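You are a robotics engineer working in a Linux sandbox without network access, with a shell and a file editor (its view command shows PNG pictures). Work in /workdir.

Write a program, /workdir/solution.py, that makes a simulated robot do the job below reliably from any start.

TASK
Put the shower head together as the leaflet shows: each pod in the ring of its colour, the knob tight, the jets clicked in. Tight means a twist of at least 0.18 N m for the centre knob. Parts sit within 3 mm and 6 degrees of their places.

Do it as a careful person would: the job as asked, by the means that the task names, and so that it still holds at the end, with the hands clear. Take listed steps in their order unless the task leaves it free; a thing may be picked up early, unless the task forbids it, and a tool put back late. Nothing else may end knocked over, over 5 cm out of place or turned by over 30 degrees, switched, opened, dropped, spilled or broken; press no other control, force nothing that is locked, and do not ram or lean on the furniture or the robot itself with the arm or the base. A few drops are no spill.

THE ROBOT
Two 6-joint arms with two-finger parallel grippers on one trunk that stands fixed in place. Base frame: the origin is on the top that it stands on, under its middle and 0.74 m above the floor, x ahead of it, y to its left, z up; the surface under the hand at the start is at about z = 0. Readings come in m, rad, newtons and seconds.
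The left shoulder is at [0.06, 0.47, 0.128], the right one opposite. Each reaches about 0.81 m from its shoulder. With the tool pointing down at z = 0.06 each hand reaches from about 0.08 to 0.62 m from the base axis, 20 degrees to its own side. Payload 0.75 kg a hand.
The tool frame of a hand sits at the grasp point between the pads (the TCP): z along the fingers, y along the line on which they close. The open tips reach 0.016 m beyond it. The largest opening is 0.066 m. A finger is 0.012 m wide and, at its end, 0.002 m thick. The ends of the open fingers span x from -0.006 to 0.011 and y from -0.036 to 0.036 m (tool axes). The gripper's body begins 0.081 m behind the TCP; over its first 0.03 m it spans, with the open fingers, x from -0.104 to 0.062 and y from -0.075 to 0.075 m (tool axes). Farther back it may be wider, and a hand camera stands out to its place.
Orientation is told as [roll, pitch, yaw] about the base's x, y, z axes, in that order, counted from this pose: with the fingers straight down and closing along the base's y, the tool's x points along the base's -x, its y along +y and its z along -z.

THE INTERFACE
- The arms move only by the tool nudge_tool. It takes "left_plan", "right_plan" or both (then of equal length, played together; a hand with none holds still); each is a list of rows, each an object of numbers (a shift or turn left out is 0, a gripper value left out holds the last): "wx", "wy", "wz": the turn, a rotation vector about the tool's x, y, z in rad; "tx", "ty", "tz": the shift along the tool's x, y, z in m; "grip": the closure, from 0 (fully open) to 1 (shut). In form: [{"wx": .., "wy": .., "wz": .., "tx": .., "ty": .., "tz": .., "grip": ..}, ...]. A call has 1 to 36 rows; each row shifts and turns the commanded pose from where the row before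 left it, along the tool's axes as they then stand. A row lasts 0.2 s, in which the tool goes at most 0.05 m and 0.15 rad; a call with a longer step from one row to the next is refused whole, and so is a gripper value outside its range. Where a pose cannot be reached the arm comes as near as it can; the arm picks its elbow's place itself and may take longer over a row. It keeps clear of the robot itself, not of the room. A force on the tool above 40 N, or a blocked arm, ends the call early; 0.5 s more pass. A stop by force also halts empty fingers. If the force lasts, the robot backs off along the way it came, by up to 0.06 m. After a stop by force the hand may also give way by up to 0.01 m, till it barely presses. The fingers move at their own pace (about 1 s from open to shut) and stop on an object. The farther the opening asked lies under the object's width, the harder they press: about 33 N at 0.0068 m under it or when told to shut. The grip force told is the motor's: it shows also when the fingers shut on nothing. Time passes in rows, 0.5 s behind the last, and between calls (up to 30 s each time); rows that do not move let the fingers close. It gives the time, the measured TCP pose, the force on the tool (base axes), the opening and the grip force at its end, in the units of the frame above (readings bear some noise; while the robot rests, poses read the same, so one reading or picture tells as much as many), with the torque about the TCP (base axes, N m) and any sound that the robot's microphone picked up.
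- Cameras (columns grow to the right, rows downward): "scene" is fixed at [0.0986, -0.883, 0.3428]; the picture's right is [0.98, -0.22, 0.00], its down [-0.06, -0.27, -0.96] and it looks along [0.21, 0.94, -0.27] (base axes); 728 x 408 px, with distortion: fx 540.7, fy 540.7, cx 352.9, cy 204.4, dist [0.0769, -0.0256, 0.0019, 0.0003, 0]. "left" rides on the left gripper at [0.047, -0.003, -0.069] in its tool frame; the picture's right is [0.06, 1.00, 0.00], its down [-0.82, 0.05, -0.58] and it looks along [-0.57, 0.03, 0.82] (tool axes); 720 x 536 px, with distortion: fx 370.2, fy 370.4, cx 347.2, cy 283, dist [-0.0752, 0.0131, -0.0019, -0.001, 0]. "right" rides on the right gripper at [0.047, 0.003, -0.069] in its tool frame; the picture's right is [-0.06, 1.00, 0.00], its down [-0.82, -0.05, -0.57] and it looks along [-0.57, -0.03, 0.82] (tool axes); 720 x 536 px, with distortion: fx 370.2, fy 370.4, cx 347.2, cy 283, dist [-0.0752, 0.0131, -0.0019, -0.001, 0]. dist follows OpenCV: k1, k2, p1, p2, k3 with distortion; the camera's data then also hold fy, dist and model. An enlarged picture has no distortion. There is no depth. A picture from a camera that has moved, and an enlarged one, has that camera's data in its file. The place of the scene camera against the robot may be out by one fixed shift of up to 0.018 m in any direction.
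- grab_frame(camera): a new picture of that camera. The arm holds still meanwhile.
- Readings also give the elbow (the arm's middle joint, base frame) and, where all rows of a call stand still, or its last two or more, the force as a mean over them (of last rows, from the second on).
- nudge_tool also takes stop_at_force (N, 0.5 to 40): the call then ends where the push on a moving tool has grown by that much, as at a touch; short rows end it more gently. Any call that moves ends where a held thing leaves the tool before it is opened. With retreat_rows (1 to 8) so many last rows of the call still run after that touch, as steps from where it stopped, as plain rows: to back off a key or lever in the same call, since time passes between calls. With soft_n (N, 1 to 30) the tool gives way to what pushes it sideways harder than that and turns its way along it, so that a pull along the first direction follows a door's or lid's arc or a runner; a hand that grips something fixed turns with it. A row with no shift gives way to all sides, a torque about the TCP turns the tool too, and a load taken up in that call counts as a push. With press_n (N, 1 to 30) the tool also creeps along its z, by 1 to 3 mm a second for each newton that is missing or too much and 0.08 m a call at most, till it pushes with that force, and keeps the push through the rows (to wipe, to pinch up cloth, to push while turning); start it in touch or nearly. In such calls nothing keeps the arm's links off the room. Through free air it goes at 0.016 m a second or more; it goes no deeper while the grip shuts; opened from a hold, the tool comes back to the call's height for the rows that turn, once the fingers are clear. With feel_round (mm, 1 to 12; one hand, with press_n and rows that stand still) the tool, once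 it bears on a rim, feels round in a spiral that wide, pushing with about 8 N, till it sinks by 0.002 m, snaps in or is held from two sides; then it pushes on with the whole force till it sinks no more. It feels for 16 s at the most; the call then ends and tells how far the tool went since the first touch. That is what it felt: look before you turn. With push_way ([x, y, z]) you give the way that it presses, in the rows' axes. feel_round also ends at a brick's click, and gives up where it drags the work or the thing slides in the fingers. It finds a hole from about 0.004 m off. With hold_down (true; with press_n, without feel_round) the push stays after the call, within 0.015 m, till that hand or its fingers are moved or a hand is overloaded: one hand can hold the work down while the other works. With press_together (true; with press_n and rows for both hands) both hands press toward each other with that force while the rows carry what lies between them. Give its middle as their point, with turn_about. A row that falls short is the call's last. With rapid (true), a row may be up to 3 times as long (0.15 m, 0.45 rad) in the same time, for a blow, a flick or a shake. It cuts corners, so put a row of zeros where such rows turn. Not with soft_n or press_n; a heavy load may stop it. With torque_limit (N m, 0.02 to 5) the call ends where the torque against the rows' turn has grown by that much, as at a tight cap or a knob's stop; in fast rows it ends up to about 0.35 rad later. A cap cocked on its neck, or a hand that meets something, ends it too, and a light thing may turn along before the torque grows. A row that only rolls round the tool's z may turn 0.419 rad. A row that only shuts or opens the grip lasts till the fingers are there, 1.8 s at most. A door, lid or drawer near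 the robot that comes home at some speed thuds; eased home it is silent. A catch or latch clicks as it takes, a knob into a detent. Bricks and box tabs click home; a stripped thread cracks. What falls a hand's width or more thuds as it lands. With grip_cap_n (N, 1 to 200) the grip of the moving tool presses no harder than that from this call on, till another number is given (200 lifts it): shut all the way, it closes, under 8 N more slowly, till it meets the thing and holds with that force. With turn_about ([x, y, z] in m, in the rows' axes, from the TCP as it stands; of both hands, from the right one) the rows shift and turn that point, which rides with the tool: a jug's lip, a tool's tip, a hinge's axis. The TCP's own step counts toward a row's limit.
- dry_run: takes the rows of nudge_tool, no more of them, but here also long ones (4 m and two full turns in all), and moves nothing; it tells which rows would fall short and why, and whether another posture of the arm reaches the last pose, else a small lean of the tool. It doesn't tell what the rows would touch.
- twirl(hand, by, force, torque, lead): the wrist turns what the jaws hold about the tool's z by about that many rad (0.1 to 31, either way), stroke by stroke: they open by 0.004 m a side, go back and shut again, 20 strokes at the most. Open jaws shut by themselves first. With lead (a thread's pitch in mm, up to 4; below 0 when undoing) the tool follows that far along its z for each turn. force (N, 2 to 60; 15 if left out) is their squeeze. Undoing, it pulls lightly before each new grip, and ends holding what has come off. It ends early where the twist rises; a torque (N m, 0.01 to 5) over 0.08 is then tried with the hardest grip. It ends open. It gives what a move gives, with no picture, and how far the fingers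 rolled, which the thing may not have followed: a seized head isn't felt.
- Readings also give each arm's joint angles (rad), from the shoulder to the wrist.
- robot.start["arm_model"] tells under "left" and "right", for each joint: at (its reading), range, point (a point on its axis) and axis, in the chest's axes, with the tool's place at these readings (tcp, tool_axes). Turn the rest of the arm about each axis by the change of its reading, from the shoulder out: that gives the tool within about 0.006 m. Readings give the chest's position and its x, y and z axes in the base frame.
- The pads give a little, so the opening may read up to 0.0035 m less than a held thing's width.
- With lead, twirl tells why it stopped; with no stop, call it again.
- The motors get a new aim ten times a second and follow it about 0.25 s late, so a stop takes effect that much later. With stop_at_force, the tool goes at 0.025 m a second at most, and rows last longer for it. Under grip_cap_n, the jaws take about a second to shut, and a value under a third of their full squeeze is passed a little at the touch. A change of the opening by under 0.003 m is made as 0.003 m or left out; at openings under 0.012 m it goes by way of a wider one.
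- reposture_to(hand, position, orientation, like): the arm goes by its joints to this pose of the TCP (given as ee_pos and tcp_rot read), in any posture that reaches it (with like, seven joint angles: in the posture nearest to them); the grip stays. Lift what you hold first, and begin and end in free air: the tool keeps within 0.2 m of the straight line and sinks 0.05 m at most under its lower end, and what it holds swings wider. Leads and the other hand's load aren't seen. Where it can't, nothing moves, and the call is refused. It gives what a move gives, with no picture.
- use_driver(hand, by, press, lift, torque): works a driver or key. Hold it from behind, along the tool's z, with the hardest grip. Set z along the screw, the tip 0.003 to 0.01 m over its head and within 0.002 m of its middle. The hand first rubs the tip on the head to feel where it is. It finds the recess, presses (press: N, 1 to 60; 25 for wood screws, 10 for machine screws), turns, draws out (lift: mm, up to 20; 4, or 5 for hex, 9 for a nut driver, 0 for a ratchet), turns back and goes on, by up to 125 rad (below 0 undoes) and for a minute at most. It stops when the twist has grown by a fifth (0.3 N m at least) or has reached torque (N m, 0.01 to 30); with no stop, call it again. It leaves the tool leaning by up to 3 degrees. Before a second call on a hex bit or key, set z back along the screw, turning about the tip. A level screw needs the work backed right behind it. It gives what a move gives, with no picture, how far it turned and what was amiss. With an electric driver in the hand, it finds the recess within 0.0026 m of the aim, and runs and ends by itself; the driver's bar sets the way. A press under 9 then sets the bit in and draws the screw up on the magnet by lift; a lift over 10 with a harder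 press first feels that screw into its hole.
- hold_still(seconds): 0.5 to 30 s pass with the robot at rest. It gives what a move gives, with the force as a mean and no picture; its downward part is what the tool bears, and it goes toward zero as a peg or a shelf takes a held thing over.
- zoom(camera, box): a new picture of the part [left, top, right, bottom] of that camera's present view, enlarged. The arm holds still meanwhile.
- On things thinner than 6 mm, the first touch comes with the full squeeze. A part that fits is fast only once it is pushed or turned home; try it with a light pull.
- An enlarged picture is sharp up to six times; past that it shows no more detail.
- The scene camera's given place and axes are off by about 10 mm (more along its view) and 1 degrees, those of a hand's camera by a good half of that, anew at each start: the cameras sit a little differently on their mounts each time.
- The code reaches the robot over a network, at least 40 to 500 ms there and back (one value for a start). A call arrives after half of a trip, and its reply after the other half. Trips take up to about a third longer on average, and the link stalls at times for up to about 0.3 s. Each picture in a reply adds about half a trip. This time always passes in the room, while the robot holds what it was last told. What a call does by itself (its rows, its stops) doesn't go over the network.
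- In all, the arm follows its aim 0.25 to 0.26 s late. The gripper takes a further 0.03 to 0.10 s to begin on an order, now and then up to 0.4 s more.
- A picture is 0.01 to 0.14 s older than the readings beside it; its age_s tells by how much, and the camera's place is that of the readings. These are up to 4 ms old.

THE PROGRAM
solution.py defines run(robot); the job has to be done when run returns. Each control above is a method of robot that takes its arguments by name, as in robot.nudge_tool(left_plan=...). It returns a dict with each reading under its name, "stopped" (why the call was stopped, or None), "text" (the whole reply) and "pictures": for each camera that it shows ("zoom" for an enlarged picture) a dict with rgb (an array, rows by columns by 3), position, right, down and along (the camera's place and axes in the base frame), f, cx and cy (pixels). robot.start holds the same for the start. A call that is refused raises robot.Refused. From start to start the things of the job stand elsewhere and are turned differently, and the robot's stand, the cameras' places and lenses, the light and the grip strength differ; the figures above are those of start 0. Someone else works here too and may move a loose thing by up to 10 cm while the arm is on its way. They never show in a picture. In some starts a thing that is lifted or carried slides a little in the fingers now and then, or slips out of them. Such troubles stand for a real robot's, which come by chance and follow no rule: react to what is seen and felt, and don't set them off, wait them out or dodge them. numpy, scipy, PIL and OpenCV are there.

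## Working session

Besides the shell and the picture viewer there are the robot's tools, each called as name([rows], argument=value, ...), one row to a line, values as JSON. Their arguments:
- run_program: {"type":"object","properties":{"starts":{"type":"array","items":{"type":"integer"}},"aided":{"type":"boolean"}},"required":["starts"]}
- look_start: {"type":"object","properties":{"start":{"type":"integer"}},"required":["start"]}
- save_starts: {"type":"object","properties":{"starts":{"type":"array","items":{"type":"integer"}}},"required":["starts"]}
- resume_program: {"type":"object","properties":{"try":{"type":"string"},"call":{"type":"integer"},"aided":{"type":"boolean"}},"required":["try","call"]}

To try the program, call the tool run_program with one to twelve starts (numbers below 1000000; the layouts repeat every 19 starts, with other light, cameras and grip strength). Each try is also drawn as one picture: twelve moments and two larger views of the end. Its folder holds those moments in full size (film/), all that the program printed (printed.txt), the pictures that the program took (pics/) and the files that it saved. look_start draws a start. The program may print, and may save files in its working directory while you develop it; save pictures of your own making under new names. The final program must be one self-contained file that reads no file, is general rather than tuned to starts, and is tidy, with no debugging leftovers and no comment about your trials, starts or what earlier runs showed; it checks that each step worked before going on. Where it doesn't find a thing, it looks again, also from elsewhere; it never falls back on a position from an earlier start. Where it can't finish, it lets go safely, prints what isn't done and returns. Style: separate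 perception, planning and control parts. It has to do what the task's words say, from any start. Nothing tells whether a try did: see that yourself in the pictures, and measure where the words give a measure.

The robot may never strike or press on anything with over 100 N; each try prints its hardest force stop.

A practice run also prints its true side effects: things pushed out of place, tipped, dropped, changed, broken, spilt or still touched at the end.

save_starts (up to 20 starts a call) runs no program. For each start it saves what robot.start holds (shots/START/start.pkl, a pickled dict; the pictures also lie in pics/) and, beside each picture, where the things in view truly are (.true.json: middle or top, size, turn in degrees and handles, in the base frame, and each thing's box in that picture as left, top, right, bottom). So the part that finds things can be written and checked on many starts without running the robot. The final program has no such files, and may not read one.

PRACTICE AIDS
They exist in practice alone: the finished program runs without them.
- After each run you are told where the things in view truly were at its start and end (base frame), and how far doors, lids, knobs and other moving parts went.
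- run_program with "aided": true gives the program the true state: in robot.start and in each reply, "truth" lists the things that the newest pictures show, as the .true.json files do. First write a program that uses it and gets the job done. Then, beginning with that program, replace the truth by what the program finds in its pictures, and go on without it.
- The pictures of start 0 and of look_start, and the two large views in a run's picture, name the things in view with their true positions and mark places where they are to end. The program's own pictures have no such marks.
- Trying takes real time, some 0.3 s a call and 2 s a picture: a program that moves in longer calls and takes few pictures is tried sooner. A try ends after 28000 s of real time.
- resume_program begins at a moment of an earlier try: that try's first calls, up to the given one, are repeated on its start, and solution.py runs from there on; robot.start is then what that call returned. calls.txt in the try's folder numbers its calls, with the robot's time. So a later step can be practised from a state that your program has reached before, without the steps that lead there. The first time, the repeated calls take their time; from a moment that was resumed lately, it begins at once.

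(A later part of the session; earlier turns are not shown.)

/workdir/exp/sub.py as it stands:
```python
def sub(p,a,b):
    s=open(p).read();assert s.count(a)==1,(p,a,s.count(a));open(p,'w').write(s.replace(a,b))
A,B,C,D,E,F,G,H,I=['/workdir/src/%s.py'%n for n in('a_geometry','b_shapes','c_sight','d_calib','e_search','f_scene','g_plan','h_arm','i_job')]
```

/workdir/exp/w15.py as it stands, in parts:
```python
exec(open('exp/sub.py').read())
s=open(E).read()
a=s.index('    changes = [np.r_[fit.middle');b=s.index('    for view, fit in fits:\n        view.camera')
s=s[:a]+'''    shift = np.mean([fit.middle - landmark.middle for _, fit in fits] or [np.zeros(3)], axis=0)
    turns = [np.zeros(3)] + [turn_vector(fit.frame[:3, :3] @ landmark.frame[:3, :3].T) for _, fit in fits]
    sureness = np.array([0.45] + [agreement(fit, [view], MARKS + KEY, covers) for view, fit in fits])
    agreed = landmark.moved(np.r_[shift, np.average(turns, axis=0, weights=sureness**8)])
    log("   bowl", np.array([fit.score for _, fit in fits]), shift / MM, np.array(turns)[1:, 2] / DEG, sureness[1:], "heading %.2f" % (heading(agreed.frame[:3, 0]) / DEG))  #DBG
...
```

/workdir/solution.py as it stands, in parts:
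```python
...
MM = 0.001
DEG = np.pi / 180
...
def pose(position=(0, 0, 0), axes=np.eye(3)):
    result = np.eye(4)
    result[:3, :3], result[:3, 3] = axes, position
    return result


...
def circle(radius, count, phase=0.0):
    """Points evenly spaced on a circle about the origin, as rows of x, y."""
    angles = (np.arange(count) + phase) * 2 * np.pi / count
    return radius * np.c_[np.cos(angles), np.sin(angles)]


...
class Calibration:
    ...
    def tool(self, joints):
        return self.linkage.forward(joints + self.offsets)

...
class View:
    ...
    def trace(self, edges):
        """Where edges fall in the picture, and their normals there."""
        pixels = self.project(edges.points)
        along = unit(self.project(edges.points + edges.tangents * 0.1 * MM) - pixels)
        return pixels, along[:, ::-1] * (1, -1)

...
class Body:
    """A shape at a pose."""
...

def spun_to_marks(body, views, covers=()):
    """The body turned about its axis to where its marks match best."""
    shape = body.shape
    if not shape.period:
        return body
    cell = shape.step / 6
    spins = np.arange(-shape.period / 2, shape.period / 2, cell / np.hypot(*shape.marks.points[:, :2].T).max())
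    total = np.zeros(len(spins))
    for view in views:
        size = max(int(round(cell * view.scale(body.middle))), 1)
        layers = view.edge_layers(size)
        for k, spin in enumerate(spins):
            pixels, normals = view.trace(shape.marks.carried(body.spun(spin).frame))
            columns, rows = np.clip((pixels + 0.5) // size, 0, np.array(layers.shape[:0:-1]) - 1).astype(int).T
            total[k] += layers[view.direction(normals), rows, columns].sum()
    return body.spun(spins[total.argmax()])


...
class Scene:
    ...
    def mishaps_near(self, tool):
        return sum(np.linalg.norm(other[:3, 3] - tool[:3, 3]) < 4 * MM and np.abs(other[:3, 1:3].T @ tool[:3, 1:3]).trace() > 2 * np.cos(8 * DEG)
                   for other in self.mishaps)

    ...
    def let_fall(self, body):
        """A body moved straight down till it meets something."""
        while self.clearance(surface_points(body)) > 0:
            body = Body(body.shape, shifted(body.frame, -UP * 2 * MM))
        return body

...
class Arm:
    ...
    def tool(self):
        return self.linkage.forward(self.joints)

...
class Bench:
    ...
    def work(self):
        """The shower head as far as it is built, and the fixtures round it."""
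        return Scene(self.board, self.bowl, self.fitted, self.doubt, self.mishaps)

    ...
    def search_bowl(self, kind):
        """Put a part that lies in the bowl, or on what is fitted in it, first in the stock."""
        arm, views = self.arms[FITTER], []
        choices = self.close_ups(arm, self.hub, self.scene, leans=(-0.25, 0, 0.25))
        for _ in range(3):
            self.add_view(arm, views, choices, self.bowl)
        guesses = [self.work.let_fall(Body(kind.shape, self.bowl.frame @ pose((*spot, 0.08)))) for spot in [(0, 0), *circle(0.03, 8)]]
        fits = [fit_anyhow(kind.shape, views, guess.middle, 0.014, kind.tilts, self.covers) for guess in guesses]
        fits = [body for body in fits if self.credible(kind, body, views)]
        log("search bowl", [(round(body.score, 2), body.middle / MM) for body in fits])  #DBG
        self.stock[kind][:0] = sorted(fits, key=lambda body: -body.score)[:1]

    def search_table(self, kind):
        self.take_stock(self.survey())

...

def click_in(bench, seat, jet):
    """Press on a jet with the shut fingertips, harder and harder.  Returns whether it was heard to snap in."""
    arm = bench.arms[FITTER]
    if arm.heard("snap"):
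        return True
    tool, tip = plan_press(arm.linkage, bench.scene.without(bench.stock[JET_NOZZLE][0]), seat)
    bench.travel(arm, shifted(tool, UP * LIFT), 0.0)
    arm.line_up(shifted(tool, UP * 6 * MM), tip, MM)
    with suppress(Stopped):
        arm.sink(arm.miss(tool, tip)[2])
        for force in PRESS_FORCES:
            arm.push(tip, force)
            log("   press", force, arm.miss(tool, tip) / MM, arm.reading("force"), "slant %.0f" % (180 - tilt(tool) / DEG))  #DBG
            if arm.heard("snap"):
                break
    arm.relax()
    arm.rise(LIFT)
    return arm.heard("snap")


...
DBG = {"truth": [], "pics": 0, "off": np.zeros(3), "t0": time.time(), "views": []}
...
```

```bash
cd /workdir && cat src/d_calib.py src/e_search.py
```

```text
# =============================================================================
# Perception: calibrating the arms on the plates and the bowl
# =============================================================================

BOARD_TOP = 12 * MM


class Sighting:
    """A plate or the bowl as one view has it, however far that view's own pose may be out."""

    def __init__(self, shape, view, near, doubt):
        ray = unit(near - view.eye)
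        shifts = shift_grid(doubt, 1.5 * MM) @ axes_along(ray).T
        guesses = [best_shifts([body_at(shape, near + ray * depth, axes) for axes in attitudes((0, 12))], [view], shifts, 1.5 * MM)[0]
                   for depth in np.arange(-0.03, 0.031, 0.006)]
        fits = [finish_fit(guess, [view]) for guess in sorted(guesses, key=lambda body: -body.score)[:4]]
        self.view, self.shape, self.body = view, shape, max(fits, key=lambda body: body.score)
        self.matches = match(self.body, view, 0.25 * MM)
        view.layers.clear()

    def agrees(self, other):
        return (apart(self.body.middle, other.body.middle) < 0.035
                and self.body.frame[:3, 0] @ other.body.frame[:3, 0] > np.cos(14 * DEG))

    def misses(self, frame):
        """How far the edges lie from the thing at this pose; their root sum of squares is the mean in mm."""
        return self.matches.misses(frame) / MM / np.sqrt(self.matches.worth.sum())


def in_accord(sightings):
    """The largest group of sightings that show a thing clearly and in much the same pose."""
    clear = [sighting for sighting in sightings if sighting.body.score > 0.5]
    return max(([other for other in clear if other.agrees(sighting)] for sighting in clear), key=len, default=[])


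def adjust(sightings):
    """Fit the arms' errors and the things' poses to sightings; the bowl stands level on the board.

    Returns the things by their shapes, and each sighting's misfit.
    """
    calibrations = list(dict.fromkeys(sighting.view.calibration for sighting in sightings))
    guesses = {sighting.shape: sighting.body for sighting in reversed(sightings)}

    def apply(values):
        for k, calibration in enumerate(calibrations):
            calibration.errors = values[12 * k:12 * k + 12]
        for sighting in sightings:
            sighting.view.update()
        changes = values[12 * len(calibrations):].reshape(-1, 6)
        return {shape: body.moved(change) for (shape, body), change in zip(guesses.items(), changes)}

    def misses(values):
        things = apply(values)
        doubts = [0.01 * calibration.errors / Calibration.SPREAD for calibration in calibrations]
        if BOWL in things:
            doubts.append(0.01 * np.r_[things[BOWL].axis[:2] / (0.1 * DEG), (things[BOWL].frame[2, 3] - BOARD_TOP) / MM])
        return np.concatenate([sighting.misses(things[sighting.shape].frame) for sighting in sightings] + doubts)

    start = np.concatenate([calibration.errors for calibration in calibrations] + [np.zeros(6 * len(guesses))])
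    things = apply(least_squares(misses, start, x_scale=0.01, max_nfev=30).x)
    return things, np.array([np.linalg.norm(sighting.misses(things[sighting.shape].frame)) * MM for sighting in sightings])


# =============================================================================
# Perception: telling the parts apart, and searching the table for them
# =============================================================================

WORK_AREA = np.array([(0.10, -0.54), (0.56, 0.40)])
ANY_TILT = (0, 30, 60, 90, 120, 150, 180)
CONVINCING = 0.36


@dataclass(frozen=True)
class Kind:
    """A sort of part.

    `hue` is its redness and yellowness; `shade` is 1 for white and -1 for black.
    Shiny and dark parts are better told by their `rim`, a radius and a height.
    """

    name: str
    shape: Shape
    hue: tuple
    hue_range: float
    shade: int = 0
    tilts: tuple = ANY_TILT
    rim: tuple = ()

    def hue_likeness(self, tones):
        return np.exp(-(np.linalg.norm(tones[..., 1:] - self.hue, axis=-1) / self.hue_range) ** 4)

    def likeness(self, tones, background):
        """How much tones look like this kind, standing out from their background."""
        difference = tones - background
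        likeness = self.hue_likeness(tones) * np.minimum(np.linalg.norm(difference, axis=-1) / 0.25, 1)
        return likeness * np.clip(1 + (self.shade * difference[..., 0] - 0.05) / 0.15 * abs(self.shade), 0, 1)


GREY = (0.04, 0.03)
BODY = Kind("shower head body", BOWL, GREY, 0.2, tilts=(0,), rim=(50 * MM, 39 * MM))
FLOW_LIMITER = Kind("flow limiter", LIMITER, (-0.42, 0.2), 0.27)
MINERAL_POD = Kind("white pod", POD, GREY, 0.17, shade=1)
CARBON_POD = Kind("black pod", POD, GREY, 0.17, shade=-1, rim=(10.5 * MM, 16 * MM))
CLAY_POD = Kind("brown pod", POD, (0.52, 0.46), 0.24)
CHANNEL = Kind("channel plate", CHANNEL_PLATE, (-0.5, -0.62), 0.4, tilts=(0, 12))
MASSAGE_ROTOR = Kind("rotor", ROTOR, (0.56, 0.8), 0.32, tilts=(0, 15, 30))
SPRAY = Kind("spray plate", SPRAY_PLATE, GREY, 0.17, shade=1, tilts=(0, 12))
CENTRE_KNOB = Kind("centre knob", KNOB, GREY, 0.2, tilts=(0, 20, 40, 65, 90), rim=(13.5 * MM, 16 * MM))
JET_NOZZLE = Kind("jet", JET, (-0.68, -0.25), 0.33)


def background_of(view, radius):
    """The tones that the picture would have without things of this radius."""
    height, width = view.open.shape
    shrink = max(radius * view.focal / view.eye[2] / 3, 1)
    small = cv2.resize(view.tones, None, fx=1 / shrink, fy=1 / shrink, interpolation=cv2.INTER_AREA)
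    hidden = cv2.resize(view.open, small.shape[1::-1], interpolation=cv2.INTER_NEAREST) == 0
    small[hidden] = np.median(small[~hidden], axis=0)
    offset = np.array([-3, 1.5, 1.5], np.float32)
    coded = cv2.medianBlur(np.clip((small + offset) * 80, 0, 255).astype(np.uint8), 19)
    return cv2.resize(coded.astype(np.float32) / 80 - offset, (width, height))


def patch_map(kind, views, points, free):
    """Over a grid of points, how far the views show a patch of this kind's colour and size."""
    size = kind.shape.girth / (points[0, 1, 0] - points[0, 0, 0])
    total, weight = np.zeros((2, *free.shape))
    for view in views:
        pixels = view.project(points).astype(np.float32)
        seen = cv2.remap(view.open, pixels, None, cv2.INTER_NEAREST) * free * -view.rays(pixels)[..., 2] ** 3
        likeness = kind.likeness(view.tones, background_of(view, kind.shape.girth)).astype(np.float32)
        likeness = cv2.remap(likeness, pixels, None, cv2.INTER_LINEAR) * seen
        total += ndimage.gaussian_filter(likeness, 0.5 * size) - ndimage.gaussian_filter(likeness, 1.5 * size)
        weight += ndimage.gaussian_filter(seen, 0.5 * size)
    return total / (weight + 0.5)


def tally(places, sectors, weights, points, blur):
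    """Weights at places, summed over a grid of points and blurred; one grid for each of eight sectors."""
    cell = points[0, 1, 0] - points[0, 0, 0]
    cells = (places - points[0, 0, :2]) / cell + 0.5
    within = ((cells > 0) & (cells < points.shape[1::-1])).all(axis=1)
    grids = np.zeros((8, *points.shape[:2]), np.float32)
    np.add.at(grids, (sectors[within].astype(int) % 8, *cells[within, ::-1].astype(int).T), weights[within])
    return np.array([cv2.GaussianBlur(grid, (0, 0), blur / cell) for grid in grids]) * (blur / cell) ** 2


def circle_votes(view, radius, height, points):
    """Over a grid of points, how much of a level circle about each the view shows."""
    places, along, strength = view.edges_on_level(height)
    lengths = np.tile(np.minimum(np.linalg.norm(along, axis=1), radius / 8) * strength, 2)
    inward = np.vstack([unit(along), -unit(along)])[:, ::-1] * (1, -1)
    arcs = tally(np.vstack([places, places]) + radius * inward, heading(inward.T) // (np.pi / 4), lengths, points, 0.1 * radius)
    return np.minimum(arcs * 8 / radius, 1).mean(axis=0)


def rim_map(kind, views, points, free):
    """Over a grid of points, how far the views show this kind's rim, standing on the table or the board."""
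    radius, height = kind.rim
    total, weight = np.zeros((2, *free.shape))
    for view in views:
        votes = np.maximum(*(circle_votes(view, radius, height + floor, points) for floor in (0, BOARD_TOP)))
        total += ndimage.maximum_filter(votes**3, 5)
        weight += view.shows(points)
    return ndimage.gaussian_filter(total / (ndimage.gaussian_filter(weight, 8) + 1), 1) * free * 2


def clutter_map(kind, views, points, free):
    """Over a grid of points, how far the views show sharp edges that run every way, as a part has however it lies."""
    total, weight = np.zeros((2, *free.shape))
    for view in views:
        places, along, strength = view.edges_on_level(points[0, 0, 2])
        lengths = np.minimum(np.linalg.norm(along, axis=1), MM) * strength**8
        edges = tally(places, heading(along.T) // (np.pi / 8), lengths, points, 0.7 * kind.shape.girth)
        total += np.tanh(edges * 60 / kind.shape.girth).prod(axis=0) ** 0.25
        weight += view.shows(points)
    return total / (ndimage.gaussian_filter(weight, 8) + 1) * free


def likely_places(kind, views, maps, count, taken=lambda points: False):
    """Where on the table these maps of the views suggest a thing of this kind: so many places for each, the likeliest first."""
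    cell = min(kind.shape.girth / (8 if kind.rim else 4), 4 * MM)
    xs, ys = (np.arange(low, high, cell) for low, high in WORK_AREA.T)
    points = np.stack(np.meshgrid(xs, ys, [kind.shape.height / 2 + BOARD_TOP * 0.7]), axis=-1)[:, :, 0]
    free = ~np.broadcast_to(taken(points), points.shape[:2])
    places = []
    for make_map in maps:
        score = make_map(kind, views, points, free)
        peaks = (score == ndimage.maximum_filter(score, int(2 * kind.shape.girth / cell) + 1)) & (score > 0.04)
        peaks &= ndimage.binary_erosion(free)
        best = points[peaks][np.argsort(-score[peaks])[:count]]
        places += [place for place in best if all(apart(place, other) > kind.shape.girth / 2 for other in places)]
    return places


def usual_maps(kind):
    return [rim_map] * bool(kind.rim) + [patch_map] * (kind is not BODY)


def first_sight(kind, views):
    """Roughly where a plate or the bowl is, by views that are not calibrated yet; None if they do not show it."""
    def sureness(place):
        surround = place + np.c_[circle(kind.shape.girth + 0.015, 16), np.zeros(16)]
        fullest = sorted(views, key=lambda view: -view.shows(surround).mean() ** 3 * view.scale(place))
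        return max(Sighting(kind.shape, view, place, 0.04).body.score for view in fullest[:2])

    places = [(sureness(place), place) for place in likely_places(kind, views, usual_maps(kind), 4)]
    return max(places + [(0.33, None)], key=lambda pair: pair[0])[1]


def colour_match(kind, body, views):
    """How much the picture within a fitted body looks like this kind, from 0 to 1."""
    shape = body.shape
    inside = carry(body.frame, np.vstack([np.c_[circle(radius * 0.85, 8), np.full(8, height)] for radius, height in shape.walls[::2]]))
    around = body.middle + np.c_[circle(min(2.2 * shape.radius, shape.radius + 0.016), 16), np.zeros(16)]
    shares = []
    for view in views:
        if view.shows(inside).any() and view.shows(around).any():
            tones = view.at(view.tones, view.project(inside[view.shows(inside)]))
            background = np.median(view.at(view.tones, view.project(around[view.shows(around)])), axis=0)
            shares.append(kind.likeness(tones, background).mean())
    return np.mean(shares) if shares else 0.0


def roundness(body, views):
    """How far the edges that bear a fit out run every way, from 0 (parallel lines) to 1."""
    matches = [match(body, view, 0.3 * MM) for view in views]
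    bias = sum(abs(found.worth @ np.exp(2j * heading(found.normals.T))) for found in matches)
    return min(2.5 * (1 - (bias + 1) / (sum(found.worth.sum() for found in matches) + 1)), 1)


def conviction(kind, body, views):
    """How surely a fit shows this kind.

    The colour counts for little in the knob, which mirrors what is round it, and in a sharp fit of a shape that no other kind has.
    """
    by_edges = kind is CENTRE_KNOB or body.score > 0.65 and kind.shape is not POD
    return body.score * roundness(body, views) * np.sqrt(max(colour_match(kind, body, views), 0.6 * by_edges))


def rough_fit(kind, views, place, reach):
    """A fit near a place, from the three views that show it largest; scored by edges and colour."""
    showing = sorted((view for view in views if view.shows(place[None])[0]), key=lambda view: -view.scale(place))
    near = [view.cropped(place, 1.5 * kind.shape.radius + kind.shape.girth + reach) for view in showing[:3]]
    if not near:
        return body_at(kind.shape, place)
    body = fit_anyhow(kind.shape, near, place, reach, kind.tilts)
    in_sight = max(view.shows(carry(body.frame, body.shape.rims.points)).mean() for view in near)
    body.score = conviction(kind, body, near) * np.sqrt(in_sight)
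    return body


def candidates(kind, count, views, taken, footing):
    """Rough fits at a kind's likely places, the most convincing first.  If fewer than `count` convince, more places are tried."""
    reach, fits = np.clip(kind.shape.girth, 10 * MM, 25 * MM), []
    for maps, spare, farther in ((usual_maps(kind), 3 if kind.hue == GREY else 1, 0), ([patch_map, clutter_map], 9, 6 * MM)):
        fits += [rough_fit(kind, views, place, reach + farther) for place in likely_places(kind, views, maps, count + spare, taken)]
        found = []
        for body in sorted((replace(fit, score=fit.score * footing(fit)) for fit in fits), key=lambda body: -body.score):
            if body.score > 0.1 and all(apart(body.middle, other.middle) > kind.shape.girth for other in found):
                found.append(body)
        if sum(body.score > CONVINCING for body in found) >= count:
            break
    return found[:count + 4]


def take_stock(wanted, views, footing):
    """For each kind, rough fits at its likely places, the most convincing first.

    `wanted` tells how many there are, and `footing` how well a body would rest where it is, from 0 to 1.
    The kinds that are easiest to tell go first, and their places are then left out.
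    """
    stock, settled = {}, []

    def taken(points):
        return np.any([np.zeros(points.shape[:2], bool)] + [np.linalg.norm(points[..., :2] - body.middle[:2], axis=-1)
                                                           < body.shape.girth + 3 * MM for body in settled], axis=0)

    for kind in sorted(wanted, key=lambda kind: (kind is CENTRE_KNOB, kind.hue == GREY and kind is not SPRAY, -kind.shade)):
        stock[kind] = candidates(kind, wanted[kind], views, taken, footing)
        settled += [body for body in stock[kind][:wanted[kind]] if body.score > CONVINCING]
    return stock


def ring_centres(bowl, views):
    """Where each pod belongs in the bowl's frame: the small ring is the limiter's, the others go by colour."""
    small, *large = RING_CENTRES
    tones = []
    for centre in large:
        crest = carry(bowl.frame, np.c_[centre + circle(12.8 * MM, 24), np.full(24, 12 * MM)])
        tones.append(np.median(np.vstack([view.at(view.tones, view.project(crest))[view.shows(crest) & ~bowl.hides(crest, view.eye)]
                                          for view in views]), axis=0))
    white, black, brown = max(permutations(range(3)), key=lambda k: tones[k[0]][0] - tones[k[1]][0] + 2 * tones[k[2]][1:].sum())
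    return {FLOW_LIMITER: small, MINERAL_POD: large[white], CARBON_POD: large[black], CLAY_POD: large[brown]}


def fit_in_hand(held, view):
    """Where a held part truly sits, in the tool frame; it may have slid, or swung about the line between the pads."""
    closing, pinch = view.tool[:3, 1], carry(view.tool, (0, 0, 14 * MM))
    fits = []
    for swing, reach in [(0, 1.6), (0, 3.2), *product((0, -8, 8, -16, 16, -28, 28, -45, 45), (7,))]:
        swung = Body(held.shape, pose(pinch, turn(closing * swing * DEG)) @ pose(-pinch) @ view.tool @ held.frame)
        shifts = shift_grid(reach * MM, 0.2 * MM)[:, [0, 2, 1]] @ view.tool[:3, :3].T
        fits.append(finish_fit(best_shifts([swung], [view], shifts, 0.25 * MM)[0], [view], key_known=True))
    between_pads = [body for body in fits if abs((body.middle - pinch) @ closing) < MM] or fits
    expected = carry(view.tool, held.middle)
    best = max(between_pads, key=lambda body: evidence(body, [view]) * max(1 - np.linalg.norm(body.middle - expected) / (25 * MM), 0.84))
    return Body(held.shape, inverse(view.tool) @ best.frame, best.score)


def refit(body, view, covers):
    """A level body that may have been nudged a little."""
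    spins = np.arange(-6, 6.1, 1) * DEG if len(body.edges(view, MARKS + KEY, covers)) > 8 else [0]
    guesses = best_shifts([body.spun(spin) for spin in spins], [view], shift_grid(7 * MM, 0.4 * MM), 0.4 * MM, ALL_EDGES, covers)
    fits = [refine(guess, [view], (0.5, 0.4, 0.3, 0.2), ALL_EDGES, covers, tilting=False) for guess in guesses[:3]]
    best = max(fits, key=lambda fit: evidence(fit, [view], covers))
    return Body(body.shape, best.frame, agreement(best, [view], ALL_EDGES, covers))


def align_on(landmark, views, covers):
    """Correct the views' cameras till they agree on where a level body stands.  Returns the move that it has made."""
    fits = [(view, refit(landmark, view, covers)) for view in views]
    fits = [(view, fit) for view, fit in fits if fit.score > 0.4]
    shift = np.mean([fit.middle - landmark.middle for _, fit in fits] or [np.zeros(3)], axis=0)
    turns = [np.zeros(3)] + [turn_vector(fit.frame[:3, :3] @ landmark.frame[:3, :3].T) for _, fit in fits]
    sureness = np.array([0.45] + [agreement(fit, [view], MARKS + KEY, covers) for view, fit in fits])
    agreed = landmark.moved(np.r_[shift, np.average(turns, axis=0, weights=sureness**8)])
    log("   bowl", np.array([fit.score for _, fit in fits]), shift / MM, np.array(turns)[1:, 2] / DEG, sureness[1:], "heading %.2f" % (heading(agreed.frame[:3, 0]) / DEG))  #DBG
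    for view, fit in fits:
        view.camera = shifted(view.camera, agreed.middle - fit.middle)
    return agreed.frame @ inverse(landmark.frame)
```

```bash
cd /workdir && cat src/g_plan.py
```

```text
# =============================================================================
# Planning: paths and viewpoints
# =============================================================================

WIDE_OPEN = 66 * MM
SIGHT_LINE = unit(np.array([-0.27, 0, 1]))


def leeway(scene, points):
    return scene.clearance(points) - scene.trespass(points)


def plan_route(linkage, scene, start, goal, carried):
    """Corners of a path in joint angles, along which the `carried` points (tool frame) keep clear."""
    def room(joints):
        return leeway(scene, carry(linkage.forward(joints), carried))

    def tightest(corners, enough):
        least = np.inf
        for a, b in zip(corners, corners[1:]):
            count = int(np.abs((b - a) * (35, 35, 25, 15, 15, 8)).sum()) + 2
            for joints in np.linspace(a, b, count):
                least = min(least, room(joints))
                if least < enough:
                    return least
        return least

    wanted = min(12 * MM, room(start) - MM, room(goal) - MM)
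    best, best_room = None, -np.inf
    for rise, draw_in in sorted(product((0, 0.05, 0.1, 0.17, 0.26, 0.4), (0, 0.3, 0.7)), key=lambda way: way[0] + way[1] / 2):
        detour = np.array([0, -rise - draw_in / 2, draw_in, 0, rise - draw_in / 2, 0])
        corners = [start, *np.clip([start + detour, goal + detour], Linkage.LOW, Linkage.HIGH), goal] if detour.any() else [start, goal]
        least = min(tightest(corners, best_room), tightest(corners[1:-1], best_room) - 0.5 * (12 * MM - wanted))
        if least > best_room:
            best, best_room = corners, least
        if least >= wanted:
            break
    if best_room < min(wanted, 0) - 3 * MM - scene.doubt / 2:
        raise Setback("no free way for the hand")
    return best[1:]


@dataclass
class Viewpoint:
    tool: np.ndarray
    joints: np.ndarray
    eye: np.ndarray
    ray: np.ndarray
    hidden: float = 0.0


def viewpoints(calibration, scene, point, distances, leans):
    """Free poses of the open hand from which its camera sees a point."""
    linkage, camera, hand = calibration.linkage, calibration.mount[:3, 3], hand_points(WIDE_OPEN)
    found = []
    for distance, lean, swing in product(distances, leans, np.arange(-150, 151, 15) * DEG):
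        axes = tool_axes(linkage.bearing(point) + swing, lean)
        tool = pose(point - axes @ (camera + SIGHT_LINE * distance), axes)
        joints = linkage.joints(tool)
        if linkage.allows(joints) and joints[2] > 0.3 and scene.in_plain_view(point, carry(tool, camera)):
            points = carry(tool, hand)
            if scene.clearance(points) > 15 * MM - scene.doubt / 2 and not scene.trespass(points):
                found.append(Viewpoint(tool, joints, carry(tool, camera), axes @ SIGHT_LINE))
    return found


def varied_viewpoints(choices, count):
    """Viewpoints whose postures differ as much as can be, in an order that spares the wrist."""
    chosen = sorted(choices, key=lambda spot: abs(spot.joints[5]))[:1]
    while 0 < len(chosen) < min(count, len(choices)):
        chosen.append(max(choices, key=lambda spot: min(np.linalg.norm((spot.joints - other.joints) * (2, 2, 1, 2, 1, 0.6))
                                                        for other in chosen)))
    return sorted(chosen, key=lambda spot: spot.joints[5])


def next_viewpoint(choices, joints, rays_so_far, facing=np.zeros(3)):
    """A steep, clear, easy viewpoint near the present posture that looks another way, and if asked against `facing`."""
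    def cost(spot):
        nearest = min((np.arccos(np.clip(spot.ray @ ray, -1, 1)) for ray in rays_so_far), default=np.pi)
        return (np.linalg.norm(spot.joints - joints) + 3 * (1 + spot.tool[2, 2]) + 20 * spot.hidden + 5 * max(0.7 - spot.joints[2], 0)
                + 30 * max(35 * DEG - nearest, 0) / max(len(rays_so_far), 1) ** 2 + 15 * spot.ray @ facing)
    if not choices:
        raise Setback("no place to look from")
    return min(choices, key=cost)


# =============================================================================
# Planning: taking a part and setting it down
# =============================================================================

FINGER_END = 16 * MM
PAD_MIDDLE = 3 * MM
SPOTS_ON_PAD = PAD_MIDDLE + np.array([0, -2.2, 2.2]) * MM
LETTING_GO = 7 * MM
MARGINS = ((2 * LETTING_GO, 0), (LETTING_GO, 1.5), (4 * MM, 2))
AMPLE_ROOM = 3 * MM
LIFT = 25 * MM
DEPTHS = np.array([4.5, 2.5]) * MM
SEATING_LEANS = np.array([0, -10, 10, -20, 20]) * DEG
RIGHTING_LEANS = np.array([-40, 40, -50, 50]) * DEG
ANY_LEANS = np.r_[RIGHTING_LEANS, np.array([0, -15, 15, -30, 30, -90, 90, -130, 130, -140, 140]) * DEG]


@dataclass
class Hold:
    """A way to hold a part, as the tool's poses in the part's frame: one for each turn about its axis."""

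    tools: list
    width: float
    cost: float


def holds_on(shape, leans, spots_on_pad=SPOTS_ON_PAD):
    """Holds across a part's round side, the tool leaning from its axis by each of `leans`.

    Those in which the hand's camera sees the part end on cost more, as its tilt is then hard to tell.
    """
    radius, upper, lower = shape.grip
    spins = np.arange(0, 2 * np.pi - 0.01, shape.period if shape is ROTOR else 15 * DEG)
    holds = []
    for lean, depth, off_axis in product(leans, DEPTHS, spots_on_pad):
        pinch = UP * (upper + (lower - upper) * abs(lean) / np.pi)
        axes = tool_axes(0, lean)
        tool = pose(pinch - axes @ (off_axis, 0, FINGER_END - depth), axes)
        end_on = abs(lean - 28 * DEG) < 13 * DEG
        cost = min(abs(lean), 60 * DEG) / (20 * DEG) + (DEPTHS[0] - depth + abs(off_axis - PAD_MIDDLE)) / (2 * MM) + 1.5 * end_on
        holds.append(Hold([pose(axes=turn(UP * spin)) @ tool for spin in spins], 2 * radius, cost))
    return holds


def holds_by_the_ends(shape):
    """Holds on the two flat faces of a small part that lies on its side; the tips go past its axis, or stop short of it."""
    holds, spins = [], np.arange(0, 360, 15) * DEG
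    for side, (depth, cost) in product((-1, 1), ((DEPTHS[0], 4), (5.5 * MM - shape.radius, 5))):
        tool = pose(axes=turn(X_AXIS * side * np.pi / 2)) @ pose((-PAD_MIDDLE, 0, depth - FINGER_END))
        holds.append(Hold([pose(shape.middle, turn(UP * spin)) @ tool for spin in spins], shape.height, cost))
    return holds if shape.girth < shape.height else []


def levelled(body):
    """The same body turned about its axis till its y axis is level, where its turn does not matter."""
    if body.shape.girth > body.shape.height or not DEG < tilt(body.frame) < 179 * DEG:
        return body
    level = unit(np.cross(UP, body.axis))
    return Body(body.shape, pose(body.frame[:3, 3], np.c_[np.cross(level, body.axis), level, body.axis]), body.score)


@dataclass
class Place:
    """Where a part is to go.

    It comes straight down from `approach` above it, has to be centred within `tolerance` at `gate` above it,
    may be let go up to `slack` above it, and may stay up to `proud` above it.
    """

    body: Body
    approach: float = LIFT
    gate: float = 0.0
    slack: float = 4 * MM
    proud: float = 4 * MM
    tolerance: float = 1.5 * MM
    worth: float = 0.0
    keyed: bool = False

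    def holds(self, body):
        """Whether a body sits here."""
        local = inverse(self.body.frame) @ body.frame
        return (np.hypot(*local[:2, 3]) < 2 * MM and -2 * MM < local[2, 3] < self.proud
                and tilt(local) < np.clip(1.5 * MM / body.shape.girth, 2 * DEG, 6 * DEG))

    def release_pose(self, tool, held):
        """The pose nearest to `tool` at which the held part is in this place."""
        axes, goal = (tool @ held.frame)[:3, :3], self.body.frame[:3, :3]
        axes = goal if self.keyed else goal @ axes_along(goal.T @ axes[:, 2]).T @ goal.T @ axes
        return pose(self.body.frame[:3, 3], axes) @ inverse(held.frame)


def merit(linkage, scene, tool, hand, approach, least):
    """How good a pose is for the hand to be let down into; -inf if it has less than `least` room."""
    slant = np.pi - tilt(tool)
    if slant > 56 * DEG:
        return -np.inf
    joints = linkage.joints(shifted(tool, UP * approach))
    if not (linkage.allows(joints) and linkage.allows(linkage.joints(tool))):
        return -np.inf
    points, room = carry(tool, hand), AMPLE_ROOM
    for lift in (0, 6 * MM, 14 * MM, LIFT):
        room = min(room, scene.clearance(points + UP * lift))
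        if room < least:
            return -np.inf
    strain = 6 * max(0.6 - joints[2], 0) + 40 * max(0.42 - joints[2], 0) + (joints[3] / 1.1) ** 2 + (joints[5] / 2.0) ** 2
    risk = (1.5 * (AMPLE_ROOM - room) + 0.3 * scene.trespass(points)) / MM + 8 * scene.mishaps_near(tool)
    return -risk - strain - slant / (30 * DEG) - 5 * abs(tool[2, 1])


def merits(linkage, scene, body, hold, margin, least, approach=LIFT):
    """The merit of each turn of a hold on a body, the fingers `margin` wider than the body."""
    hand, scene = hand_points(hold.width + margin), scene.having(body)
    return np.array([merit(linkage, scene, body.frame @ tool, hand, approach, least) for tool in hold.tools])


@dataclass
class Errand:
    """A hand takes a part at `grasp`, from `opening`, and brings it to a place."""

    side: str
    grasp: np.ndarray
    opening: float
    width: float
    place: Place
    merit: float


def best_errand(side, linkage, scene, part, holds, places, least):
    """The best way for one arm to bring a part to one of these places, or None."""
    best = None
    for hold in sorted(holds, key=lambda hold: hold.cost):
        if not places or best and best.merit > max(place.worth for place in places) - hold.cost - 1:
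            break
        by_margin = np.array([merits(linkage, scene, part, hold, margin, least) - cost for margin, cost in MARGINS])
        taking = by_margin.max(axis=0)
        for place in places if np.isfinite(taking).any() else ():
            leaving = merits(linkage, scene, place.body, hold, LETTING_GO, least, place.approach)
            totals = taking + (leaving if place.keyed else leaving.max()) + place.worth - hold.cost
            k = totals.argmax()
            if totals[k] > (best.merit if best else -np.inf):
                opening = hold.width + MARGINS[by_margin[:, k].argmax()][0]
                best = Errand(side, part.frame @ hold.tools[k], opening, hold.width, place, totals[k])
    return best


def free_spots(scene, shape, linkages, near, count=3):
    """Level, free spots in easy reach of these arms, near a point but not at it."""
    def worth(spot):
        room = scene.room_at(spot) - shape.girth if apart(spot, near) > 0.025 else 0
        stretch = sum(max(abs(apart(linkage.shoulder, spot) - 0.42) - 0.08, 0) for linkage in linkages)
        return -np.inf if room < 4 * MM else min(room - 0.04, 0) / 0.006 - stretch / 0.025 - apart(spot, near) / 0.15

    grid = [scene.floor(np.array([x, y, 0])) for x in np.arange(0.14, 0.45, 0.015) for y in np.arange(-0.33, 0.2, 0.015)]
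    spots = []
    for value, spot in sorted(((worth(spot), spot) for spot in grid), key=lambda pair: -pair[0]):
        if np.isfinite(value) and len(spots) < count and all(apart(spot, other) > 0.06 for other, _ in spots):
            spots.append((spot, value))
    return spots


def standing_places(shape, spots, axes=np.eye(3)):
    return [Place(body_at(shape, spot + shape.middle, axes), worth=worth) for spot, worth in spots]


def lying_places(shape, spots, linkage, scene):
    """Places on its side from which this arm can stand a part up."""
    places = []
    for (spot, worth), way in product(spots[:2], circle(1, 12)):
        body = levelled(body_at(shape, spot + UP * shape.girth, axes_along(np.r_[way, 0])))
        onward = max(merits(linkage, scene, body, hold, LETTING_GO, -MM).max() for hold in holds_on(shape, RIGHTING_LEANS))
        places.append(Place(body, worth=worth + onward))
    return sorted((place for place in places if np.isfinite(place.worth)), key=lambda place: -place.worth)[:14]


def plan_errand(linkages, fitter, scene, part, seat, relays):
    """The next errand for a part: to its seat (if given) by the `fitter` arm, else to stand free, else to lie free.

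    The more `relays` the part has been through, the poorer a way to its seat is accepted.
    """
    shape, part = part.shape, levelled(part)
    seating = holds_on(shape, [0], [0]) if shape is KNOB else holds_on(shape, SEATING_LEANS)
    sides = sorted(linkages, key=lambda side: apart(linkages[side].shoulder, part.middle) - 0.1 * (side == fitter))

    def errands(least):
        yield seat and best_errand(fitter, linkages[fitter], scene, part, seating, [seat], least)
        spots = {side: free_spots(scene, shape, {linkages[side], linkages[fitter]}, part.middle) for side in sides}
        for side in sides:
            yield best_errand(side, linkages[side], scene, part, holds_on(shape, ANY_LEANS), standing_places(shape, spots[side]), least)
        for side in sides if tilt(part.frame) > 45 * DEG else ():
            places = lying_places(shape, spots[side], linkages[fitter], scene)
            yield best_errand(side, linkages[side], scene, part, holds_on(shape, ANY_LEANS) + holds_by_the_ends(shape), places, least)
        if tilt(part.frame) > 135 * DEG and scene.rise_from_bowl(part):
            places = standing_places(shape, spots[fitter], turn(X_AXIS * np.pi))
            yield best_errand(fitter, linkages[fitter], scene, part, holds_on(shape, wrap(SEATING_LEANS + np.pi)), places, least)

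    for least, lowest_merit in ((0.5 * MM, -14), (-0.5 * MM, -25), (-1.5 * MM, -np.inf), (-3 * MM, -np.inf)):
        for errand in errands(least):
            if errand and errand.merit > lowest_merit + (4 - 5 * relays if errand.place is seat else errand.place.worth):
                return errand
    raise Setback("no way to take hold of it")


def plan_release(linkage, scene, tool, held, width, place):
    """The best pose of the tool that sets the held part in a place."""
    frame = place.body.frame
    nearest = inverse(frame) @ place.release_pose(tool, held)
    spins = [0] if place.keyed else np.arange(-180, 180, 7.5) * DEG
    hold = Hold([pose(axes=turn(UP * spin)) @ nearest for spin in spins], width, 0)
    totals = merits(linkage, scene, place.body, hold, LETTING_GO, -1.5 * MM, place.approach) - 0.2 * np.abs(spins)
    if not np.isfinite(totals.max()):
        raise Setback("it cannot be set down the way that it is held")
    return frame @ hold.tools[totals.argmax()]


def plan_press(linkage, scene, body):
    """The best pose of the shut hand with its tips on a body's top, and the point of the tips that touches."""
    choices = []
    for lean in SEATING_LEANS:
        tip, axes = np.array([PAD_MIDDLE + 5.3 * MM * np.sign(lean), 0, FINGER_END]), tool_axes(0, lean)
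        tool = pose(UP * body.shape.height - axes @ tip, axes)
        hold = Hold([pose(axes=turn(UP * spin)) @ tool for spin in np.arange(0, 360, 15) * DEG], 0, abs(lean) / (10 * DEG))
        totals = [merit(linkage, scene, body.frame @ tool, hand_points(0), LIFT, 0) - hold.cost for tool in hold.tools]
        choices.append((max(totals), body.frame @ hold.tools[np.argmax(totals)], tip))
    best, tool, tip = max(choices, key=lambda choice: choice[0])
    if not np.isfinite(best):
        raise Setback("no room to press on it")
    return tool, tip


def plan_turning_grasp(linkage, body, roll):
    """The pose of the hand round a standing body, its axis on the body's and its wrist at this roll."""
    joints = linkage.joints(body.frame @ holds_on(body.shape, [0], [0])[0].tools[0])
    return linkage.forward(np.r_[joints[:5], roll])
```

```bash
cd /workdir && cat src/h_arm.py; cat build.py
```

```text
# =============================================================================
# Control
# =============================================================================

class Stopped(Setback):
    """A move ended early."""


class Arm:
    """One arm with its gripper and camera.  Poses and joints are the true ones, as the calibration has them.

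    The joints are springs with friction: each trails its aim whichever way it goes, and sags under the
    arm's weight, so the aim is set ahead by as much.  `intent` is the pose that the arm was last sent to,
    `held` the part in its fingers, in the tool frame, and `sounds` what was heard during its moves.
    """

    FRICTION = np.array([3.5, 19, 5, 1.5, 4.5, 5.5]) * 1e-3
    STIFFNESS = np.array([90, 180, 250, 40, 100, 15])
    WEIGHT_AT_WRIST = 8.0
    SWAY = np.array([10, 0, 0, -14, 0, 14]) * 1e-3
    RUN_UP = 15 * MM
    TOUCH = 5.0
    NEARLY_STRAIGHT = 0.35
    STILL = {"tx": 0.0}

    def __init__(self, robot, side):
        self.robot, self.side, self.reply = robot, side, robot.start
        self.linkage = Linkage(robot.start["arm_model"][side], np.array(robot.start["chest position"]))
        picture = robot.start["pictures"][side]
        self.size, self.focal, self.centre = np.array(picture["rgb"].shape[1::-1]), picture["f"], (picture["cx"], picture["cy"])
        self.calibration = Calibration(self.linkage, inverse(self.read_pose()) @ given_camera(picture))
        self.held, self.sounds = None, []
        self.forget_aim()

    def reading(self, name):
        return self.reply[f"{self.side}_{name}"]

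    def read_pose(self):
        return pose(self.reading("ee_pos"), Rotation.from_euler("xyz", self.reading("tcp_rot")).as_matrix() @ FINGERS_DOWN)

    @property
    def joints(self):
        return self.linkage.joints(self.read_pose()) + self.calibration.offsets

    @property
    def tool(self):
        return self.linkage.forward(self.joints)

    @property
    def gap(self):
        return self.reading("finger_gap")

    def heard(self, word):
        return any(word in sound for sound in self.sounds)

    def give(self, joints, point, force):
        """How far the joints yield to a weight at a point of the tool."""
        return force * self.linkage.levers(joints, point) / self.STIFFNESS

    def aim_for(self, joints):
        sag = self.give(joints, -UP * self.linkage.hand, self.WEIGHT_AT_WRIST)
        return joints - sag - self.calibration.offsets

    def forget_aim(self):
        """A call that is stopped sets the aim to where the arm then is, which the readings tell only roughly."""
        self.aim, self.aim_known, self.intent = self.linkage.joints(self.read_pose()), False, self.tool

    def fix_aim(self):
        """In free air, set the aim outright, so that it is known."""
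        aim = self.aim_for(self.joints)
        tool = self.linkage.forward(aim)
        angles = Rotation.from_matrix(tool[:3, :3] @ FINGERS_DOWN).as_euler("xyz")
        with suppress(self.robot.Refused):
            self.reply = self.robot.reposture_to(hand=self.side, position=tool[:3, 3].tolist(), orientation=angles.tolist(),
                                                 like=list(self.reading("joint angles")))
            self.aim, self.aim_known = aim, not self.reply["stopped"]

    def play(self, rows, **options):
        """Run rows; raises Stopped if they end early."""
        for first in range(0, len(rows), 36):
            self.reply = self.robot.nudge_tool(**{f"{self.side}_plan": rows[first:first + 36]}, **options)
            self.sounds += re.findall(r"^heard: (.*)", self.reply["text"], re.MULTILINE)
            log_reply(self)  #DBG
            if self.reply["stopped"]:
                self.forget_aim()
                raise Stopped(self.reply["stopped"])
            if "out of reach" in self.reply["text"] or self.aim[2] < self.NEARLY_STRAIGHT:
                self.aim_known = False

    def rows_to(self, aim, stride):
        """Rows that take the aim there, joint by joint."""
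        for count in range(1, 100):
            poses = [self.linkage.forward(joints) for joints in np.linspace(self.aim, aim, count + 1)]
            steps = [inverse(before) @ after for before, after in zip(poses, poses[1:])]
            steps = np.array([np.r_[step[:3, 3], turn_vector(step[:3, :3])] for step in steps])
            if np.linalg.norm(steps[:, :3], axis=1).max() < stride and np.linalg.norm(steps[:, 3:], axis=1).max() < 0.14:
                break
        self.aim = aim
        return [dict(zip(("tx", "ty", "tz", "wx", "wy", "wz"), step.tolist())) for step in steps]

    def rows_through(self, start, corners, stride):
        """Rows that take the arm from these joint angles through those."""
        rows, ahead = [], None
        for corner in corners:
            lead = np.sign(corner - start) * (np.abs(corner - start) > 3e-4) * self.FRICTION
            if ahead is None or (lead != ahead).any():
                rows += self.rows_to(self.aim_for(start) + lead, 0.04)
            rows += self.rows_to(self.aim_for(corner) + lead, stride)
            start, ahead = corner, lead
        self.intent = self.linkage.forward(start)
        return rows

    def follow(self, corners, rest=3, gap=None):
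        rows = self.rows_through(self.joints, corners, 0.04)
        if gap is not None:
            rows[0]["grip"] = self.closure(gap)
        self.play(rows + [self.STILL] * rest)

    def glide(self, goal, rest=3):
        """Go to a pose nearby along a straight line."""
        start, *corners = self.linkage.line(self.tool, goal)
        self.play(self.rows_through(start, corners, 8 * MM) + [self.STILL] * rest)

    def rise(self, height):
        """Go straight up."""
        self.glide(shifted(self.tool, UP * height))

    def sink(self, depth):
        """Go on straight down, slowly."""
        start, *corners = self.linkage.line(self.intent, shifted(self.intent, -UP * depth))
        self.play(self.rows_through(start, corners, 3 * MM) + [self.STILL] * 6)

    def come_down(self, goal):
        """Come straight down to a pose.  Before that, a dying sway frees the joints that then stand still."""
        start, *corners = self.linkage.line(shifted(goal, UP * self.RUN_UP), goal)
        rows = self.rows_through(self.joints, self.linkage.line(self.tool, shifted(goal, UP * self.RUN_UP))[1:], 8 * MM)
        for swing in range(8, -1, -1):
            rows += self.rows_to(self.aim_for(start) + self.SWAY * swing / 8 * (-1) ** swing, 0.04) + [self.STILL]
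        self.play(rows + self.rows_through(start, corners, 3 * MM) + [self.STILL] * 7)

    def line_up(self, goal, point, tolerance):
        """Come down to a pose in free air, over again till a point of the tool stops close enough to its place."""
        self.fix_aim()
        allowance = np.zeros(3)
        for gain in (0.7, 0.5, 0.4, 0.3, 0.3, 0.3, 0.3):
            self.come_down(shifted(goal, allowance))
            log("    line_up", self.miss(goal, point) / MM, "yaw %.2f" % (turn_vector(self.tool[:3, :3] @ goal[:3, :3].T)[2] / DEG), "elbow %.2f" % self.joints[2])  #DBG
            if self.miss(goal, point)[2] > 8 * MM:
                self.relax()
                raise Setback("the hand met something")
            if np.hypot(*self.miss(goal, point)[:2]) < tolerance:
                return
            allowance -= gain * np.clip(self.miss(goal, point), -4 * MM, 4 * MM)
            tolerance *= 1.1

    def close_in(self, goal, point, above, tolerance):
        """Line up so far `above` a pose at which the fingers stand round something, and come down to it carefully."""
        self.line_up(shifted(goal, UP * above), point, tolerance)
        while (height := self.miss(goal, point)[2]) > 17 * MM:
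            self.sink(8 * MM)
            if self.miss(goal, point)[2] > height - 3 * MM:
                log("  met high", self.miss(goal, point) / MM, self.reading("force"))  #DBG
                raise Setback("the fingers met something")
        self.sink(height - 3 * MM)
        for too_high in (10 * MM, 5 * MM, 3 * MM):
            height = self.miss(goal, point)[2]
            if height > too_high or height > 4 * MM and self.reading("force")[2] > self.TOUCH:
                log("  met", height / MM, self.reading("force"))  #DBG
                raise Setback("the fingers met something")
            if height > 1.6 * MM:
                self.sink(min(height - MM, 4 * MM))
        log("  closed in", self.miss(goal, point) / MM, self.reading("force"))  #DBG
        if self.reading("force")[2] > self.TOUCH:
            self.relax()

    def miss(self, goal, point):
        """The way from the place that a point of the tool has in `goal` to where it is."""
        return carry(self.tool, point) - carry(goal, point)

    def pushing_aim(self, joints, point, force):
        lead = self.give(joints, point, force)
        return self.aim_for(joints) + lead + np.clip(self.linkage.levers(joints, point) / 0.1, -1, 1) * self.FRICTION

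    def catch_up(self, point):
        """Take the height at which a point of the tool has come to rest for the intended one."""
        self.intent = shifted(self.intent, UP * self.miss(self.intent, point)[2])

    def push(self, point, force):
        """Bear straight down through a point of the tool, with about this force, till the next move."""
        self.catch_up(point)
        self.play(self.rows_to(self.pushing_aim(self.linkage.joints(self.intent), point, force), 5 * MM) + [self.STILL] * 5)

    def rock(self, point, force, radius, twist):
        """Bear down, and go once round a small circle about the intended place, twisting to and fro."""
        self.catch_up(point)
        pivot, rows = carry(self.intent, point), []
        for shift in [*circle(radius, 10), (radius, 0), (0, 0)]:
            tool = pose(pivot + (*shift, 0), turn(UP * twist * shift[1] / radius)) @ pose(-pivot) @ self.intent
            rows += self.rows_to(self.pushing_aim(self.linkage.joints(tool), point, force), 0.04) + [self.STILL]
        self.play(rows + [self.STILL] * 3)

    def roll(self, angle, step=0.4, rest=2, **options):
        """Turn the hand about its own axis, by at most `step` in a row."""
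        count = int(abs(angle) / step) + 1
        self.aim = self.aim + np.eye(6)[5] * angle
        self.intent = self.intent @ pose(axes=turn(UP * angle))
        self.play([{"wz": float(angle / count)}] * count + [self.STILL] * rest, **options)

    def relax(self):
        """Aim where the arm is, so that it pushes nowhere."""
        self.follow([self.joints], rest=1)

    def float_about(self, goal):
        """Aim at a pose nearby, but for the wrist's roll, with no lead: when jolted, the arm settles about there."""
        self.play(self.rows_to(self.aim_for(np.r_[self.linkage.joints(goal)[:5], self.joints[5]]), 5 * MM))

    @staticmethod
    def closure(gap):
        return float(np.clip(1 - gap / WIDE_OPEN, 0, 1))

    def set_gap(self, gap):
        self.play([{"grip": self.closure(gap)}, self.STILL, self.STILL])

    def look(self, point=None, radius=0.0):
        """A picture of what lies within `radius` of a point, or else of all that the camera sees."""
        middle = half = self.size / 2
        if point is not None:
            local = carry(inverse(self.tool @ self.calibration.mount), point)
            scale = self.focal / max(local[2], 0.02)
            half = half * np.clip(radius * scale / half[1], 1 / 6, 1)
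            middle = np.clip(local[:2] * scale + self.centre, half, self.size - half)
        reply = self.robot.zoom(camera=self.side, box=np.r_[middle - half, middle + half].astype(int).tolist())
        saw(reply, self)  #DBG
        return View(reply["pictures"]["zoom"], self.calibration, self.gap)
"""build.py [final] [resume=state.pkl]"""
import glob,sys,re
src=''.join(open(f).read().rstrip('\n')+'\n' for f in sorted(glob.glob('/workdir/src/[a-z]_*.py')))
if 'final' in sys.argv:
    src=''.join(l[4:].replace('  #DEDENT','') if '#DEDENT' in l else l for l in src.splitlines(True) if not l.rstrip().endswith('#DBG'))
else:
    res=[a[7:] for a in sys.argv if a.startswith('resume=')]
    src=src.replace("    bench = Bench(robot)\n","    bench = make_bench(robot)\n")
    src=src.replace("in leaflet_steps(bench.rings):","in leaflet_steps(bench.rings)[len(bench.fitted):]:")
    src+=open('/workdir/exp/dbg.py').read()+open('/workdir/exp/experiment.py').read()
    src+='RESUME = %r\n'%(open(res[0],'rb').read() if res else None)
compile(src,'solution.py','exec')
open('/workdir/solution.py','w').write(src)
print(src.count('\n'),'lines')
```

```bash
cd /workdir && cp -r src src_022 && python - <<'EOF'
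exec(open('exp/sub.py').read())
sub(I,"""        guesses = [self.work.let_fall(Body(kind.shape, self.bowl.frame @ pose((*spot, 0.08)))) for spot in [(0, 0), *circle(0.03, 8)]]
""","""        spots = [(0, 0), *circle(14 * MM, 4, 0.5), *circle(30 * MM, 8)]
        guesses = [self.work.let_fall(Body(kind.shape, self.bowl.frame @ pose((*spot, 0.08)))) for spot in spots]
""")
EOF
cat exp/experiment.py | wc -c; python build.py final && cat > exp/unused.py <<'EOF'
import ast,re,collections
s=open('/workdir/solution.py').read();t=ast.parse(s)
uses=collections.Counter()
for n in ast.walk(t):
    if isinstance(n,ast.Name) and isinstance(n.ctx,ast.Load): uses[n.id]+=1
    if isinstance(n,ast.Attribute) and isinstance(n.ctx,ast.Load): uses[n.attr]+=1
defs=set()
for n in ast.walk(t):
    if isinstance(n,(ast.FunctionDef,ast.ClassDef)): defs.add(n.name)
    if isinstance(n,ast.Name) and isinstance(n.ctx,ast.Store): defs.add(n.id)
    if isinstance(n,ast.Attribute) and isinstance(n.ctx,ast.Store): defs.add(n.attr)
    if isinstance(n,ast.alias): defs.add(n.asname or n.name)
print('never read:',sorted(d for d in defs if not uses[d]))
for f in ast.walk(t):
    if isinstance(f,ast.FunctionDef):
        loads={n.id for n in ast.walk(f) if isinstance(n,ast.Name) and isinstance(n.ctx,ast.Load)}
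        st={n.id for n in ast.walk(f) if isinstance(n,ast.Name) and isinstance(n.ctx,ast.Store)}|{a.arg for a in f.args.args}
        u=st-loads-{'_','self'}
        if u: print(f.name,u)
print('longest',sorted(map(len,s.splitlines()))[-8:])
print([l for l in s.splitlines() if re.search(r'\blog\w*\(|DBG|truth|open\(|checkpoint|pickle',l)])
print([l for l in s.splitlines() if '#' in l and not l.startswith('#')])
EOF
python exp/unused.py
```

```text
0
2300 lines
never read: ['_', '__add__', '__getitem__', '__init__', '__len__', 'run']
spun_to_marks {'covers'}
click_in {'jet'}
search_table {'kind'}
longest [136, 136, 136, 136, 137, 137, 137, 145]
['        tones = cv2.transform(np.log(picture["rgb"].astype(np.float32) + 20), self.TONES)']
["TIGHT_TWIST = 0.32  # the 0.18 N m asked for, the wrist's own friction, and a margin"]
```

```bash
cd /workdir && python - <<'EOF'
exec(open('exp/sub.py').read())
sub(C,"def spun_to_marks(body, views, covers=()):","def spun_to_marks(body, views):")
sub(I,"def click_in(bench, seat, jet):","def click_in(bench, seat, _jet):")
sub(I,"""    def search_table(self, kind):
""","""    def search_table(self, _kind):
        \"\"\"Take stock anew, of every kind.\"\"\"
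""")
sub(F,"""        return sum(np.linalg.norm(other[:3, 3] - tool[:3, 3]) < 4 * MM and np.abs(other[:3, 1:3].T @ tool[:3, 1:3]).trace() > 2 * np.cos(8 * DEG)
                   for other in self.mishaps)""","""        return sum(np.linalg.norm(other[:3, 3] - tool[:3, 3]) < 4 * MM
                   and np.abs(other[:3, 1:3].T @ tool[:3, 1:3]).trace() > 2 * np.cos(8 * DEG) for other in self.mishaps)""")
EOF
python build.py final && python exp/unused.py && cp solution.py final_a.py
```

```text
2301 lines
never read: ['_', '__add__', '__getitem__', '__init__', '__len__', 'run']
click_in {'_jet'}
search_table {'_kind'}
longest [135, 136, 136, 136, 136, 137, 137, 137]
['        tones = cv2.transform(np.log(picture["rgb"].astype(np.float32) + 20), self.TONES)']
["TIGHT_TWIST = 0.32  # the 0.18 N m asked for, the wrist's own friction, and a margin"]
```

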